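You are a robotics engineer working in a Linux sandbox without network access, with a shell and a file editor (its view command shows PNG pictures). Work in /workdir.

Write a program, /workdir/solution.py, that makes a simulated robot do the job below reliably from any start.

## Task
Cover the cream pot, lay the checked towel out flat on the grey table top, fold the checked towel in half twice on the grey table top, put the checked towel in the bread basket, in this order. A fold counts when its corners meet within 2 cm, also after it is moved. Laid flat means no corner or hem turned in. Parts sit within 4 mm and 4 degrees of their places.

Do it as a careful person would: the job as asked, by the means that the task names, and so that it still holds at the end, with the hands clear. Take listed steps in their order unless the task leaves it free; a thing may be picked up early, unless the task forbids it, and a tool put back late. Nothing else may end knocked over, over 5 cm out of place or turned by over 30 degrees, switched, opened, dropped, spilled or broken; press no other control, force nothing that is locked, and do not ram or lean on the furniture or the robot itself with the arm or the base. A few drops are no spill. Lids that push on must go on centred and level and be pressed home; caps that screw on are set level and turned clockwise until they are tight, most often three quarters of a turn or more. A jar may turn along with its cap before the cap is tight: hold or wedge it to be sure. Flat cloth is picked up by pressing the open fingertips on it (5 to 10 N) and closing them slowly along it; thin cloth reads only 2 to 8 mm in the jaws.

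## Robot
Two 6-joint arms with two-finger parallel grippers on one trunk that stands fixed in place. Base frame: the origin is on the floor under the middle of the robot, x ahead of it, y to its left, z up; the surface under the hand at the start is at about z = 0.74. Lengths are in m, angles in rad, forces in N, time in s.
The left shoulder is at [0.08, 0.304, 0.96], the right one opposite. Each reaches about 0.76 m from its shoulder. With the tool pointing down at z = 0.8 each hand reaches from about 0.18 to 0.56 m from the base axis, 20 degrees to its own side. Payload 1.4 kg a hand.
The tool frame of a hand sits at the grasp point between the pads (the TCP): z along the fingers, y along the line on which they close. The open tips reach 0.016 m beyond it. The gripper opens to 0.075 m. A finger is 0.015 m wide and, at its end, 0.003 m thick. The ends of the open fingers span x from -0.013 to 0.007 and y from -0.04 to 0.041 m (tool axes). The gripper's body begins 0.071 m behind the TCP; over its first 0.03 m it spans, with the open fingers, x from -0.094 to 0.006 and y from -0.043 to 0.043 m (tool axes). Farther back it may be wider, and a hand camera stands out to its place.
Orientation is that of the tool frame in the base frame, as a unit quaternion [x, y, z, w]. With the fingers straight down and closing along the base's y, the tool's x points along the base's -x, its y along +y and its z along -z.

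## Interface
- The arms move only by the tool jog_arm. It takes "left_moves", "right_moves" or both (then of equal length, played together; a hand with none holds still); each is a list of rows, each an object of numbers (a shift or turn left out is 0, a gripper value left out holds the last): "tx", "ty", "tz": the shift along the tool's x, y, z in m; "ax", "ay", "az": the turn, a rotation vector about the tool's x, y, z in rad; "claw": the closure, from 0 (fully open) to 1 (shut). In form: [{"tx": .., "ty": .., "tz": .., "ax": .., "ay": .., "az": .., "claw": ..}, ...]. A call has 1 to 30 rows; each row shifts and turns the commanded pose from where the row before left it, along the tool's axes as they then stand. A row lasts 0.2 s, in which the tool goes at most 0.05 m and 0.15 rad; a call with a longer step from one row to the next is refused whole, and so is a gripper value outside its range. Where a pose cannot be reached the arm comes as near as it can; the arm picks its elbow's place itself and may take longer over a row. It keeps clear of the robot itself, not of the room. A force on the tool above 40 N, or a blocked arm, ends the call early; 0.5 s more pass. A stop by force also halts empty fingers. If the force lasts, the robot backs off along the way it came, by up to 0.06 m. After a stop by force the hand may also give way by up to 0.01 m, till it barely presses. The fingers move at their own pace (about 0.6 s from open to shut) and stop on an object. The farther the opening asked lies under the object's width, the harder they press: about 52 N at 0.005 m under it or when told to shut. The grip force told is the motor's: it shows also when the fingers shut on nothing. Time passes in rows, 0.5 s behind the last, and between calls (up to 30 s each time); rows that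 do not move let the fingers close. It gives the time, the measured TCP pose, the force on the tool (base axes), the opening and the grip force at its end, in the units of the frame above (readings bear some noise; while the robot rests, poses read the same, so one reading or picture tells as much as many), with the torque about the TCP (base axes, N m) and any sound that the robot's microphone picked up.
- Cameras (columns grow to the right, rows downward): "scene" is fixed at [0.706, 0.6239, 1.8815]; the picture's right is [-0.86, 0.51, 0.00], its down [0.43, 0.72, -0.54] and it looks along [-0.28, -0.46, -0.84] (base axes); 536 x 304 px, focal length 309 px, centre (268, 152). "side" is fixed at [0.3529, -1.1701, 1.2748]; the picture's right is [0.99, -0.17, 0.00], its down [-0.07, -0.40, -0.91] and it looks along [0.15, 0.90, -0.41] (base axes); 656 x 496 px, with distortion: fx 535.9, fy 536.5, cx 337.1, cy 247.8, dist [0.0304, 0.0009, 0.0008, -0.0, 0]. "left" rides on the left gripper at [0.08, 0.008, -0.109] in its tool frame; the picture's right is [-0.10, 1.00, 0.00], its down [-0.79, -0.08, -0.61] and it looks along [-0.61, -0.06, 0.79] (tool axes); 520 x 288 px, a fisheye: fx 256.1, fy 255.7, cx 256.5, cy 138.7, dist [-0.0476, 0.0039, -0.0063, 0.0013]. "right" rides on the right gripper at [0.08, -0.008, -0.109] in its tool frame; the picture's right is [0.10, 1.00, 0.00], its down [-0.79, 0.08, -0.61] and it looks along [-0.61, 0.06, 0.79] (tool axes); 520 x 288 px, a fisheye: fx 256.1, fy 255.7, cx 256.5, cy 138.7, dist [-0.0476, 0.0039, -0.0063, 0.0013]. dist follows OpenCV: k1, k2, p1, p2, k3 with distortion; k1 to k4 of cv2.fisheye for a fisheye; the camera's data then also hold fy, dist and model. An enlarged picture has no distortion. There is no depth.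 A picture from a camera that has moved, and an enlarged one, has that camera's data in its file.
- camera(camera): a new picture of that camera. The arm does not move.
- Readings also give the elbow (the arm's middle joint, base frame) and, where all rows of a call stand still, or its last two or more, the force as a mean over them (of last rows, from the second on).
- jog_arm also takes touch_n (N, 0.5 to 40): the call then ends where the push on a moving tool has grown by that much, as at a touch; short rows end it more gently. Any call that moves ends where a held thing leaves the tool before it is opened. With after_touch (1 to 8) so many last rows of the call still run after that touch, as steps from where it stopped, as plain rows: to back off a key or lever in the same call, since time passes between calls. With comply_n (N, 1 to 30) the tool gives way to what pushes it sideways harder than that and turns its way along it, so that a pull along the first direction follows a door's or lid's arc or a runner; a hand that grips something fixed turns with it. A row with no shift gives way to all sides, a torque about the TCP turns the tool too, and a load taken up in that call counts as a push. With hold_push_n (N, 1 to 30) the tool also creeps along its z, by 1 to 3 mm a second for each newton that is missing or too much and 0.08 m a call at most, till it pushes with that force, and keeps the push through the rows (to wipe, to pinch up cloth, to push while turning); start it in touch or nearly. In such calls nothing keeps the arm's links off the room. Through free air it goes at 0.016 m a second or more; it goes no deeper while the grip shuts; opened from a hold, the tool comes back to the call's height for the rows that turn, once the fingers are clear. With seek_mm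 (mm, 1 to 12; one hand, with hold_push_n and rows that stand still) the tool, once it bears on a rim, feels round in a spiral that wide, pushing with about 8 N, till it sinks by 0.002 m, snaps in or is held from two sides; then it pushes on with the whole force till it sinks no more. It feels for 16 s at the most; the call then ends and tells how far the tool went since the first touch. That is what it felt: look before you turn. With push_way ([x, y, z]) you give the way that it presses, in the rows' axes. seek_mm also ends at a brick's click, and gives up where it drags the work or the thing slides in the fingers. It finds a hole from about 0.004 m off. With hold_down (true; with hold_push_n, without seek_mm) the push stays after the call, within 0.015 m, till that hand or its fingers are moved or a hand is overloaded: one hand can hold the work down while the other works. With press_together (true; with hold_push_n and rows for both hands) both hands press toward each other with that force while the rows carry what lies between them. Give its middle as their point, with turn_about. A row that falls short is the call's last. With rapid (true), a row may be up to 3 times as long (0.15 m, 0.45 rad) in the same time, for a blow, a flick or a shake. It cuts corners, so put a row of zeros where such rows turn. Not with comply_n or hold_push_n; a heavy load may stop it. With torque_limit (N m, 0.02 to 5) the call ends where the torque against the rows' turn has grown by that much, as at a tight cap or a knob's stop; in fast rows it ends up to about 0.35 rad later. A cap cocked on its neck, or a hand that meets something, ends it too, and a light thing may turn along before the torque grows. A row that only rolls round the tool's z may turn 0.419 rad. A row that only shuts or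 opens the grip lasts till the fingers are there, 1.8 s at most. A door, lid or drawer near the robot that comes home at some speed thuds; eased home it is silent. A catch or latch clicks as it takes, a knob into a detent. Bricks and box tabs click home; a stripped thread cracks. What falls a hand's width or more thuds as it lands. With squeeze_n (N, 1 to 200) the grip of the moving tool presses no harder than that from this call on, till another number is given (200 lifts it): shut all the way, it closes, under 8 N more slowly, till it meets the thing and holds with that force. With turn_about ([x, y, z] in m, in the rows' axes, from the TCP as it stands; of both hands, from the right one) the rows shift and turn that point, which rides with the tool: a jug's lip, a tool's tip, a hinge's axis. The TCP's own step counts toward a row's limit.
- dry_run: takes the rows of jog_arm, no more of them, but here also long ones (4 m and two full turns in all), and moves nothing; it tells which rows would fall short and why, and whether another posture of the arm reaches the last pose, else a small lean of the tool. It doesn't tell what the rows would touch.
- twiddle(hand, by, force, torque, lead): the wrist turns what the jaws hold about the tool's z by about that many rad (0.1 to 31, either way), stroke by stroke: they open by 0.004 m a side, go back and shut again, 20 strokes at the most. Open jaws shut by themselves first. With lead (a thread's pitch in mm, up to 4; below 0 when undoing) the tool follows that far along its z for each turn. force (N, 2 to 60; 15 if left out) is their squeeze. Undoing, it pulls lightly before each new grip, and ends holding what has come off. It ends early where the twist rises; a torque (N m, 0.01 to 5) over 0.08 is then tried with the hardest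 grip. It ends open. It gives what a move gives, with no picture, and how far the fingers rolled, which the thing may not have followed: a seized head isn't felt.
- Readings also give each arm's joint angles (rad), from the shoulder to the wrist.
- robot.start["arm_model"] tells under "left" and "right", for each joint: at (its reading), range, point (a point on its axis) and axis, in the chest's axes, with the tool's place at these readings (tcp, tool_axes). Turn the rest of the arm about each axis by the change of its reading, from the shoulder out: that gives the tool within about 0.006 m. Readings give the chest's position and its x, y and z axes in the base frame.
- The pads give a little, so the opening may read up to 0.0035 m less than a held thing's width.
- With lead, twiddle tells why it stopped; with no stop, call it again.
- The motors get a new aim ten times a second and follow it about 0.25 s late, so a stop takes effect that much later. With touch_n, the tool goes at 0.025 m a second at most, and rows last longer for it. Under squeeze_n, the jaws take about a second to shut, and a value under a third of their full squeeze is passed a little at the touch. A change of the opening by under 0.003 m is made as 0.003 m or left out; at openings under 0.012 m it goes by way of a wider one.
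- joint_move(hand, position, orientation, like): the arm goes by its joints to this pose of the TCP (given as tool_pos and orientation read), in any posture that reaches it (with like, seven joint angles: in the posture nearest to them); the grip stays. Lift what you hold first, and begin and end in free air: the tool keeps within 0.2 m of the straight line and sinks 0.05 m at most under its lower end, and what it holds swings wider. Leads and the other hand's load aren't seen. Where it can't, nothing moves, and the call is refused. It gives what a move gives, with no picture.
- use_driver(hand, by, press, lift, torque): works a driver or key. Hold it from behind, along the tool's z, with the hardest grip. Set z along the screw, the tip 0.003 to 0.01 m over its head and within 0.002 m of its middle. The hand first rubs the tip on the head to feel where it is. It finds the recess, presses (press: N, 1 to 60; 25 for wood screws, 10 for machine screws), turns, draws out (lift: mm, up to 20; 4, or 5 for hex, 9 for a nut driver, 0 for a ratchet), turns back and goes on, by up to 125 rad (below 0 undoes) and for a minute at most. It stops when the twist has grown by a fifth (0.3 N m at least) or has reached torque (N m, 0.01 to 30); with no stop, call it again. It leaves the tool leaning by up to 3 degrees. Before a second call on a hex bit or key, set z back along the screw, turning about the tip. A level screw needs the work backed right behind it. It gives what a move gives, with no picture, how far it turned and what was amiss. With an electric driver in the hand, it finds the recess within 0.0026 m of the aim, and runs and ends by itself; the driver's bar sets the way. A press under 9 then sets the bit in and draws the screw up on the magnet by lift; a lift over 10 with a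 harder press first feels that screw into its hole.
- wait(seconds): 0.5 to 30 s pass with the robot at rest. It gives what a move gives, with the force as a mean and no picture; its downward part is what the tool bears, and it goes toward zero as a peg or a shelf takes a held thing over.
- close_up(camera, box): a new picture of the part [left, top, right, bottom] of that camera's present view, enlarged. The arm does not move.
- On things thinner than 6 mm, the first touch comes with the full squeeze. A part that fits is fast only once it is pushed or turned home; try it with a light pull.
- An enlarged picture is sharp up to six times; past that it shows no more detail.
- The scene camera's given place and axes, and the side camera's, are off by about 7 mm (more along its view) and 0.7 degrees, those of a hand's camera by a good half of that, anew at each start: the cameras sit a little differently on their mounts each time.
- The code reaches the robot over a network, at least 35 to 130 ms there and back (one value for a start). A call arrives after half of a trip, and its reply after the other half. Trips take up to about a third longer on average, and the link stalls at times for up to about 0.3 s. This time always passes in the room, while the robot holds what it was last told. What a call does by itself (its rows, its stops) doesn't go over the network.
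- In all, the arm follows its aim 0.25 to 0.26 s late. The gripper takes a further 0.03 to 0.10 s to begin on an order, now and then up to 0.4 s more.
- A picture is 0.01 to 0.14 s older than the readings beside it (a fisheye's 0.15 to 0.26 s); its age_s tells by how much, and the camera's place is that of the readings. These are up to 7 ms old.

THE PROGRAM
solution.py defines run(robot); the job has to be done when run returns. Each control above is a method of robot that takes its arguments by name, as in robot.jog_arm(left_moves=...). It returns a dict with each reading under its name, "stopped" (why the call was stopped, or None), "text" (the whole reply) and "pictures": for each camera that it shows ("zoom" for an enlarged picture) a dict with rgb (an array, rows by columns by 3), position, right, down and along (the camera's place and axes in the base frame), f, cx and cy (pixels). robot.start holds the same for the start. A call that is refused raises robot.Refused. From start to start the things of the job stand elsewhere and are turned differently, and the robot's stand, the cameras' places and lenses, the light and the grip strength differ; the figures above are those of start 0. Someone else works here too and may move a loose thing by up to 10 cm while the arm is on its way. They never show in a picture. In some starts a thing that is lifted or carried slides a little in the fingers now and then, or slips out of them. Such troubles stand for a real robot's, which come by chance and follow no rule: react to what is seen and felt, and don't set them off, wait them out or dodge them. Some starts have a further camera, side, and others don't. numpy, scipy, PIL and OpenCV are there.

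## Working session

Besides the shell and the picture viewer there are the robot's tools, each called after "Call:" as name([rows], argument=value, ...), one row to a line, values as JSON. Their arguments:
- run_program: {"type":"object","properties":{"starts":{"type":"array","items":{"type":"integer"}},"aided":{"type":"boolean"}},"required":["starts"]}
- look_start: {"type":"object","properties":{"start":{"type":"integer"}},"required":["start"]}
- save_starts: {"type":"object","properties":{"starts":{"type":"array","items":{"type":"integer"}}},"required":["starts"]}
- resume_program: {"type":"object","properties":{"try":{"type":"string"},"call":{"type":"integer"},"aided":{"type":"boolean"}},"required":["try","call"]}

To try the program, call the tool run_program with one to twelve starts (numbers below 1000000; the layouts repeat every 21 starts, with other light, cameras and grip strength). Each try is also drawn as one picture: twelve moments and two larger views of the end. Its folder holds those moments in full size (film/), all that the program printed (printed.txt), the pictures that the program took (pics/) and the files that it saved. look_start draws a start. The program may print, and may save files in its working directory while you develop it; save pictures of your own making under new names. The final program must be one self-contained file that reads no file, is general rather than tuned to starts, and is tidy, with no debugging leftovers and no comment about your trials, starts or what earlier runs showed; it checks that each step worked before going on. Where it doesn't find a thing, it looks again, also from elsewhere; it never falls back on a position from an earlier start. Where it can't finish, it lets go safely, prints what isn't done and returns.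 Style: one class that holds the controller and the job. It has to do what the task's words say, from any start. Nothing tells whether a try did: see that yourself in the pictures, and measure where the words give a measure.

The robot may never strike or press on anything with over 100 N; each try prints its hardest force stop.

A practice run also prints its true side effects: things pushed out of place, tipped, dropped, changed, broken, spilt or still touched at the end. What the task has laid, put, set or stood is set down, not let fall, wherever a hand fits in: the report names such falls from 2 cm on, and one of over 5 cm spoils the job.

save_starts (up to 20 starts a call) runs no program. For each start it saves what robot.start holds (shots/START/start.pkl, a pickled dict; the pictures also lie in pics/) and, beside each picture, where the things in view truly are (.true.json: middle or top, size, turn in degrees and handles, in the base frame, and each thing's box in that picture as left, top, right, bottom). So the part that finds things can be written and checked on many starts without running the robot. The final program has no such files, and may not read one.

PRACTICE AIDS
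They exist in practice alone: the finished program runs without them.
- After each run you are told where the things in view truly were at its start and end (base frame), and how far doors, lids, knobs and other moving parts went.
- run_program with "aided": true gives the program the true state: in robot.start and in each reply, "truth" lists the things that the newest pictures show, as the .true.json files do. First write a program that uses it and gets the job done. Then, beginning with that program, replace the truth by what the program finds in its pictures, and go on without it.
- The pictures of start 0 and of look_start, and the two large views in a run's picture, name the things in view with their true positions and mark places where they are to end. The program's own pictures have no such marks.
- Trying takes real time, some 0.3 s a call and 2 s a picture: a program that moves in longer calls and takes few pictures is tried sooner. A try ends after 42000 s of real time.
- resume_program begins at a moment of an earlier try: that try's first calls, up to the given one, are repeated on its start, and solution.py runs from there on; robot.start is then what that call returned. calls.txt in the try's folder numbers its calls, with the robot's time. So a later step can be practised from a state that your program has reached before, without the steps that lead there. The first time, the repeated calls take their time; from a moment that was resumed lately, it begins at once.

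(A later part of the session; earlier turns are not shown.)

View /workdir/tmp/m.png

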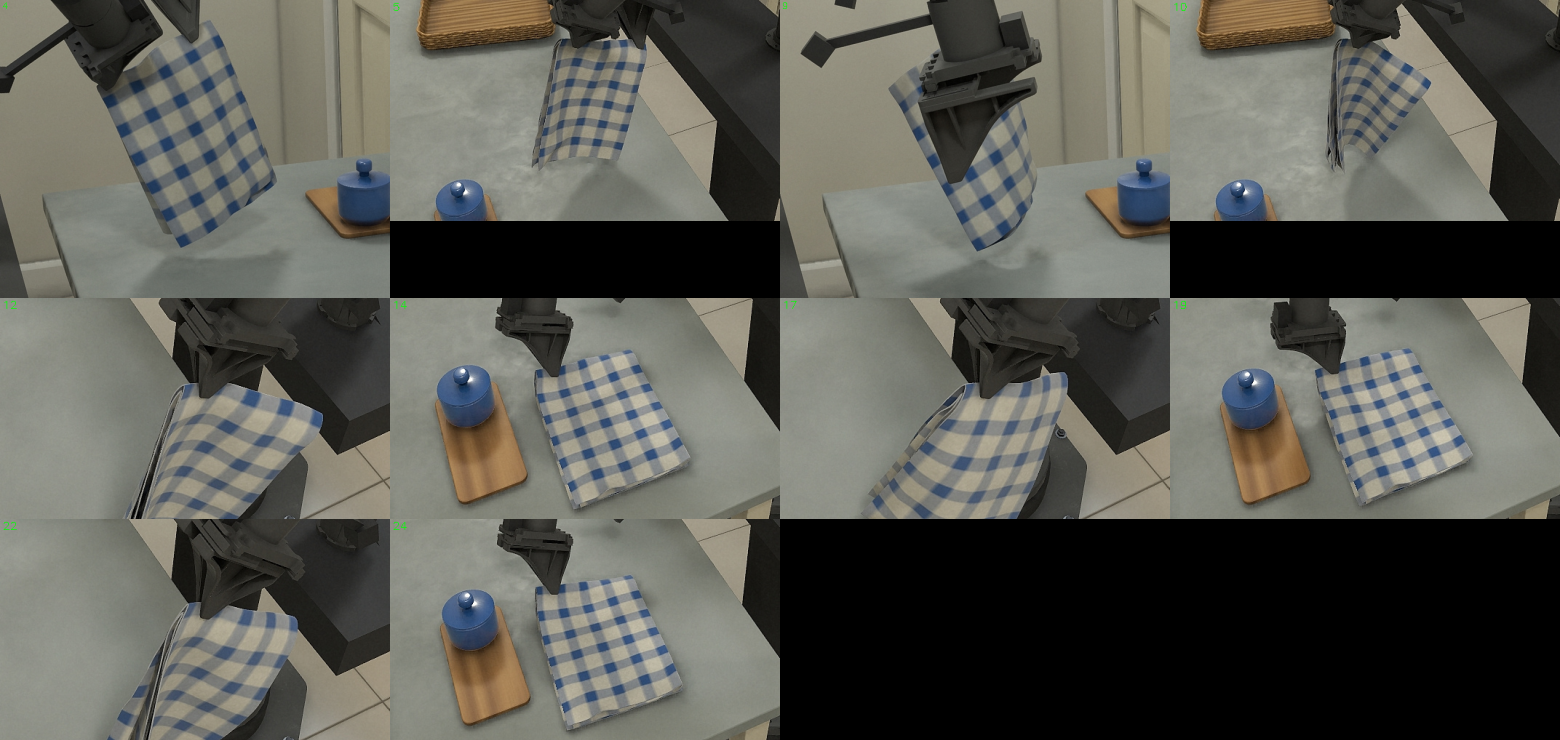

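```bash
cd /workdir; ls; wc -l src/*; cat tmp/r2.py
```

```text
MUJOCO_LOG.TXT
__pycache__
build.sh
dev.py
mont.py
pics
runs
shots
solution.py
src
src_010
src_013
src_015
src_016
src_023
src_024
src_028
src_033
src_034
src_038
src_046
src_054
src_056
src_old
start0
tmp
v.sh
  220 src/00_head.py
  179 src/10_motion.py
  137 src/20_camera.py
  141 src/25_things.py
  121 src/30_sight.py
  143 src/35_lid.py
  362 src/40_towel.py
  264 src/50_fold.py
   42 src/devtail.py
 1609 total
def turned(place, spin):
    axes = turn(spin) @ axes_at(place)
    tilt = unit(np.cross(-UP, axes[:, 2])) * np.arccos(np.clip(-axes[2, 2], -1, 1))
    heading = place[3] + wrap(bearing(turn(-tilt) @ -axes[:, 0]) - place[3])
    cant, back = tilt[:2] @ np.c_[way(heading), across(way(heading))]
    return np.r_[place[:3], heading, -back, cant]
def rel(J,R,tag,cams=('scene',)):
    P=J.fingertips('left'); P[2]=(P[2]+.74)/2
    for cam in cams: dev_zoom(J,cam,P+[0,.1*(P[2]<.8),0],.19)
    C=fresh(J,R)
    R.say(tag,mm(C-C.mean(0)),'max',round(1000*max(norm((a-b)[:2]) for a in C for b in C)),'mean',mm(C.mean(0)-J.fingertips('left')),[round(J.opening(h)*1000,1) for h in HANDS])
def comb(J,v):
    skew,lean=v.get('skew',.45),v.get('lean',.15); travel=max(.3,TABLE_HALF[1]-J.on_table(np.array([.4,.08]))[1]); edge=max(-.22,J.abreast(.3))
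    slope=min(np.tan(skew),(-.07-edge)/travel)
    steps=((-.06,.27,0),(-.06,.1,0),(.02,.08,.3),(.14,.04,.85),(travel,.022,1))
    return [place_at(J.spot(edge+slope*max(i,0),TABLE_HALF[1]-i),z,J.table_turn+s*(np.arctan(slope)-skew),lean+(1-s)*skew,v.get('cant',.6)*s) for i,z,s in steps]
def experiment(R):
    J,s=restore(R); J.note=lambda *a:None
    J.place['right']=rolled(np.r_[J.fingertips('right'),0,.14,0],1.1); J.place['left']=np.r_[J.fingertips('left'),0,.1,0]
    apart=norm(J.fingertips('left')-J.fingertips('right'))+.004; far=J.place['left'][:2]; tilt=.42
    def pair(z,t,y=0):
        tip=np.r_[far[0]-.06*t,y,TABLE_Z+z]; spin=np.array([0,-t,0])
        return {'left':turned(rolled(np.r_[tip,0,.2,0],-.45),spin),'right':turned(rolled(np.r_[tip+turn(spin)@[-apart,0,0],0,.14,0],.7),spin)}
    a,b=pair(.24,0),pair(.29,tilt,.05)
    J.move({h:[a[h],b[h]] for h in HANDS},pace=.03,rest=2); rel(J,R,'tilted',('side','scene'))
    J.let_go(['right'],.03); J.park('right'); rel(J,R,'alone',('side','scene'))
    for k,v in enumerate(V['vs']):
        R.say('==',v); c=comb(J,v)
        if k: J.move({'left':[np.r_[J.place['left'][:2]+[-.04,.12],c[0][2:]]]},pace=.035)
        J.move({'left':c[:1]},pace=.035,rest=3); rel(J,R,'hang')
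        J.move({'left':c[1:]},pace=v.get('pace',.022),rest=1); rel(J,R,'drawn')
```

```bash
cd /workdir; cat src_056/50_fold.py
```

```text
    # ------------------------------------------------------------------ folding the towel and putting it away

    def frame_of(self, towel):
        """The middle of the rectangle round the towel, and the steps from there to its far and its left side."""
        box = self.rectangle_of(towel)[0]
        ahead, aside = sorted((box[1:3] - box[:2]) / 2, key=lambda step: -abs(unit(step) @ way(self.table_turn)))
        return box.mean(0), ahead * np.sign(ahead @ way(self.table_turn)), aside * np.sign(aside @ across(way(self.table_turn)))

    @staticmethod
    def reach_of(towel, point, direction):
        """How far the stripes that run in a direction go on from a point."""
        steps, aside = np.arange(0, 0.3, CELL / 2), np.linspace(-0.5, 0.5, 20, endpoint=False) * CHECK
        band = point + steps[:, None, None] * direction + aside[:, None] * across(direction)
        swing = abs(on_map(towel.blue, band) @ np.exp(2j * np.pi * aside / CHECK)) * on_map(towel.mask, band).any(1)
        return steps[swing > 0.45 * np.median(swing[swing > 0])].max()

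    @staticmethod
    def course(origin, direction, heading, steps):
        """Places along a line, from rows of the distance, the height and the fingers' backward slant."""
        return [slanted(origin + distance * direction, height, heading, -slant * direction) for distance, height, slant in steps]

    def trail(self, courses):
        """Lift the cloth clear of the table and trail it out along its course."""
        self.move({hand: [np.r_[self.place[hand][:2], course[0][2], self.place[hand][3:]]] for hand, course in courses.items()}, pace=0.03)
        self.note("shot2", "lifted")
        self.move({hand: course[:1] for hand, course in courses.items()}, pace=0.03, rest=4)
        self.check_hold(courses)
        self.note("shot2", "hangs")
        self.move({hand: course[1:] for hand, course in courses.items()}, pace=0.02, rest=1)
        self.check_hold(courses)
        self.note("shot2", "down")

    @staticmethod
    def phase_of(blue, mask, point, direction):
        """The swing of a map's blueness with the checks along a direction, near a point, as a complex number."""
        offsets = GRID[mask] - point[:2]
        weights = np.exp(-(norm(offsets) / 0.035)**2) + 1e-12
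        swing = blue[mask] - np.average(blue[mask], weights=weights)
        return np.average(swing * np.exp(-2j * np.pi * (offsets @ direction) / CHECK), weights=weights)

    def midway(self, towel, point, direction, length):
        """The middle of the cloth, so long in a direction, on a line through a point, judged by the hems that show."""
        middles = []
        for step in (direction, -direction):
            end = point + self.reach_of(towel, point, step) * step
            beyond = end + np.outer([0.008], step) + np.outer([-0.02, 0, 0.02], across(step))
            if on_map(towel.seen, beyond).all() and (abs(self.on_table(beyond)) < TABLE_HALF).all():
                middles.append(end - (length / 2 + 0.004) * step)
        return np.mean(middles or [point], 0)

    def crease_of(self, towel, along, direction, length, insets):
        """The cloth's middle line, which runs between two rows of checks, with a point so far in from each of its ends."""
        def on_line(point):
            return point + self.miss(crease, towel.blue, towel.mask, point) * direction

        middle = self.frame_of(towel)[0]
        line = [self.midway(towel, middle + share * along, direction, length) for share in np.linspace(-0.7, 0.7, 7)]
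        border = np.exp(1.33j * np.sign(sum(self.phase_of(towel.blue, towel.mask, point, direction).imag for point in line)))
        crease = SimpleNamespace(direction=direction, border=border, mask=towel.mask, ends=[])
        self.note("aim", [round(1000 * float(self.miss(crease, towel.blue, towel.mask, point))) for point in line])
        for points, outward, inset in zip((line[4:], line[:3]), (unit(along), -unit(along)), insets):
            point = on_line(np.median(points, 0))
            crease.ends.append(on_line(point + (self.reach_of(towel, point, outward) - inset) * outward))
        return crease

    def miss(self, crease, blue, mask, point):
        """How far a crease lies from a point, by the checks on a map."""
        return -np.angle(self.phase_of(blue, mask, point, crease.direction) / crease.border) * CHECK / (2 * np.pi)

    def pinch_crease(self, crease, places):
        """Press the fingertips down on both sides of a crease, look that they are evenly placed, and pinch it up."""
        def press_miss(hand):
            view = self.look(hand)
            blue, seen = self.mapped(view, self.blueness(view), self.fingertips(hand)[2])
            return self.miss(crease, blue, seen & crease.mask, self.fingertips(hand))

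        unsure = places
        self.hover(places, CREASE_BITE)
        for tries_left in range(3, -1, -1):
            self.press(unsure, 0.0012, 3)
            misses = {hand: press_miss(hand) for hand in unsure}
            self.note("misses", {hand: round(1000 * off, 1) for hand, off in misses.items()})
            unsure = {hand: shifted(places[hand], 0.6 * off * crease.direction) for hand, off in misses.items() if abs(off) > 0.0035}
            if not unsure or not tries_left:
                break
            places.update(unsure)
            self.nudge({hand: 0.045 * UP for hand in unsure}, 0.025)
            self.move({hand: [shifted(place, rise=0.02)] for hand, place in unsure.items()})
        self.level(places)
        self.floor.update({hand: self.fingertips(hand)[2] - TABLE_Z for hand in places})
        if not self.gather(places, CREASE_BITE, 0.03):
            raise RuntimeError("the jaws do not catch the crease")
        self.note("ridge", *places)

    def fold_lengthwise(self, towel):
        """Pinch up the middle of both short hems and trail the two halves out, one on the other. Returns the strip."""
        ahead, aside = self.frame_of(towel)[1:]
        crease = self.crease_of(towel, aside, unit(ahead), TOWEL_SHORT, (0.016, 0.016))
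        self.pinch_crease(crease, {hand: self.grasp_place(hand, point, aside, 0.15) for hand, point in zip(HANDS, crease.ends)})
        apart = norm(self.fingertips("left") - self.fingertips("right"))
        start = min(-0.02, self.abreast(0.56))
        travel = min(0.23, start - self.abreast(0.29))
        centre = np.clip(self.on_table(np.array([0.4, 0.05]))[1], self.basket_edge + 0.29, 0.33)
        steps = [(share * travel, height, slant) for share, height, slant in
                 ((0, 0.172, 0), (0, 0.15, 0), (0.3, 0.13, 0.08), (0.55, 0.097, 0.2), (0.88, 0.045, 0.54), (1, 0.022, 0.6))]
        self.trail({hand: self.course(self.spot(start, centre + apart / 2 * SIDE[hand]), -way(self.table_turn),
                                      self.table_turn + np.pi / 2 * np.sign(self.place[hand][3] - self.table_turn), steps) for hand in HANDS})
        self.let_go(HANDS, 0.035)
        return self.checked(self.overlook(centre), TOWEL_LONG, TOWEL_SHORT / 2)

    def take_ridge(self, towel):
        """Pinch up a ridge across the strip at its first crease, where both layers follow, and take the ridge's other end by its flanks."""
        ahead, aside = self.frame_of(towel)[1:]
        crease, ahead = self.crease_of(towel, ahead, unit(aside), TOWEL_LONG, (0.024, 0.012)), unit(ahead)
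        far = self.grasp_place("left", crease.ends[0], ahead, 0.05)
        if far is None:
            raise RuntimeError("the towel lies out of reach")
        near = place_at(crease.ends[1], 0, bearing(ahead), max(far[4], np.interp(crease.ends[1][0], [0.28, 0.32], [0, 0.15])))
        self.park("left")
        self.pinch_crease(crease, {"right": near})
        self.move({"right": [rolled(shifted(self.place["right"], 0.004 * ahead, self.floor["right"] - 0.002), 1.1)]}, pace=0.02)
        self.settle(["right"], 0.003, 1)
        self.note("shot2", "aside")
        self.move({"left": [shifted(far, 0.05 * crease.direction, 0.16), shifted(far, 0.012 * ahead, 0.075)]}, claw=0.49, rest=2)
        towel = self.towel_in([self.look("left", WIDE_BOX)])
        beside = [far[:2] + 2 * CHECK * side * crease.direction for side in (1, -1)]
        hems = [self.reach_of(towel, point - 0.03 * ahead, ahead) - 0.054 for point in beside]
        misses = [self.miss(crease, towel.blue, towel.mask, point) for point in beside]
        self.note("hem", np.array(hems) * 1000, np.array(misses) * 1000, far, self.floor)
        far = shifted(far, np.mean(hems) * ahead + np.mean(misses) * crease.direction, self.floor["left"])
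        self.move({"left": [shifted(far, rise=0.045)]}, pace=0.025)
        self.settle(["left"], 0.0015, 3)
        self.nudge({"left": -0.034 * UP})
        self.settle(["left"], 0.003, 1)
        self.note("ridge", "left")
        self.grip(["left"], 0)
        self.note("shot2", "gripped", self.opening("left"))
        self.check_hold(HANDS)

    def fold_across(self, towel):
        """Lift the strip by its middle and trail the two halves out toward the right. Returns the packet."""
        self.take_ridge(towel)
        apart = norm((self.fingertips("left") - self.fingertips("right"))[:2]) - 0.002
        ahead, aside = self.on_table(np.array([0.385, 0.0]))
        aside = np.clip(aside, self.basket_edge + 0.2, TABLE_HALF[1] - 0.26)
        steps = ((0.29, 0.24, 0), (0.29, 0.21, 0), (0.22, 0.185, 0.2), (0.16, 0.135, 0.4), (0.08, 0.055, 0.9), (0.05, 0.02, 1))
        cants = {"left": (-0.4, 0.1), "right": (0.85, 1.15)}
        courses = {hand: [rolled(place_at(self.spot(ahead + apart / 2 * SIDE[hand], aside + back), self.floor[hand] + height, self.table_turn, 0.15),
                                 np.interp(share, (0, 1), cants[hand])) for back, height, share in steps] for hand in HANDS}
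        self.move({hand: [np.r_[self.place[hand][:2], course[0][2:]]] for hand, course in courses.items()}, pace=0.03)
        self.trail(courses)
        # Drawn on close to the table, the upper layers catch up with the lower ones.
        self.settle(HANDS, 0.003, 2)
        self.nudge(dict.fromkeys(HANDS, np.r_[-0.05 * across(way(self.table_turn)), -0.008]), 0.008)
        self.note("shot2", "drawn")
        self.let_go(HANDS, 0.016)
        return self.checked(self.overlook(aside + 0.11), TOWEL_LONG / 2, TOWEL_SHORT / 2)

    def checked(self, towel, long, short):
        """Pass a folded towel on if it is no bigger than it should be: a layer whose corner is off stands out."""
        box = self.rectangle_of(towel)[0]
        excess = np.sort(norm(box[1:3] - box[:2])) - [short, long]
        self.note("folded", towel, excess)
        if excess.max() > 0.05 or excess.min() < -0.02:
            raise RuntimeError("the corners of the fold do not meet")
        return towel

    def scoop(self, towel):
        """Slide the right hand's lower finger under the last crease and shut the jaws on all four layers."""
        middle, ahead, aside = self.frame_of(towel)
        inward = unit(aside)
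        crease = middle - inward * self.reach_of(towel, middle, -inward)
        start = place_at(crease - 0.003 * inward - 0.004 * unit(ahead), 0.018, bearing(ahead), 0, 1.1)
        self.move({"right": [self.raised("right"), shifted(start, rise=0.1), shifted(start, rise=0.02)]}, claw=0.47)
        self.settle(["right"], 0.0025, 2)
        self.nudge({"right": -0.026 * UP})
        self.nudge({"right": np.r_[0.052 * inward, 0]}, 0.005, touch_n=18)
        self.grip(["right"], 0)
        self.note("scooped", self.opening("right"))
        self.check_hold(["right"])
        self.move({"right": [place_at(crease, 0.07, start[3], 0, 0.8)]}, pace=0.025)

    def put_in_basket(self, towel):
        """Draw the packet by its crease in a bend over the basket's rim, so that its corners trail all the way."""
        self.park("left")
        self.confirm_basket()
        self.scoop(towel)
        along = way(self.basket[2])
        course = [place_at(self.basket[:2] + ahead * along + aside * across(along), height, self.basket[2] + heading, 0, cant)
                  for ahead, aside, height, heading, cant in
                  ((0.12, 0.26, 0.12, 0.3, 0.4), (0.165, 0.12, 0.14, 0.1, 0.3), (0.165, 0, 0.15, -0.4, 0.3), (0.11, -0.06, 0.15, -1.1, 0.4),
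                   (0.02, -0.04, 0.11, -1.6, 0.5), (-0.07, 0, 0.03, -1.57, 0.4))]
        for part in (course[:2], course[2:4], course[4:]):
            self.move({"right": part}, pace=0.025)
            self.note("shot2", "drawn")
        self.check_hold(["right"])
        self.let_go(["right"], 0.03)
        towel = self.checked(self.towel_in([self.view_down("right", self.basket, 0.22)]), TOWEL_LONG / 2, TOWEL_SHORT / 2)
        self.note("in basket", self.off_basket(towel.points).max())
        if self.off_basket(towel.points).max() > 0.01:
            raise RuntimeError("the towel does not lie in the basket")

    def confirm_basket(self):
        """Look at the basket anew, since it may have been moved."""
        views = [self.look("scene")]
        for swing in (-0.6, 0.6, 0):
            self.regard("right", at_height(self.basket, TABLE_Z), 0.26, swing)
            views.append(self.look("right"))
        if not self.find_basket(views):
            raise RuntimeError("the basket is not to be seen")

    # ------------------------------------------------------------------ the whole job

    def lid_sits(self):
        hand = min(HANDS, key=lambda hand: norm(self.pot[:3] - SHOULDER[hand]))
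        self.park(OTHER[hand])
        sits = self.inspect_pot(hand) and self.covered()
        self.park(hand)
        return sits

    def come_to_rest(self):
        """Lower whatever a hand still holds, let it go and take both hands clear."""
        for hand in HANDS:
            self.take_stock(hand)
            with contextlib.suppress(*SETBACKS):
                if self.holds(hand):
                    self.move({hand: [place_at(self.place[hand], 0.03, *self.place[hand][3:])]}, pace=0.02, touch_n=12)
            with contextlib.suppress(*SETBACKS):
                self.give_up_hold(hand)

    def work(self):
        """Take the steps in their order, and start over where one goes wrong."""
        self.survey()
        for _ in range(5):
            self.done = 0
            self.cover_pot()
            self.done = 1
            self.note("COVERED")
            towel = self.flatten()
            self.done = 2
            self.note("FLAT")
            try:
                towel = self.fold_across(self.fold_lengthwise(towel))
                self.done = 3
                self.put_in_basket(towel)
                if self.lid_sits():
                    return
            except SETBACKS as setback:
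                self.note("TROUBLE", setback)
                self.recover()
        raise RuntimeError("the towel does not come out neatly")

    def run(self):
        try:
            self.work()
            print("The job is done.")
        except (*SETBACKS, self.robot.Refused) as setback:
            self.come_to_rest()
            print(f"Not done: {', '.join(STEPS[self.done:])} ({setback}).")
```

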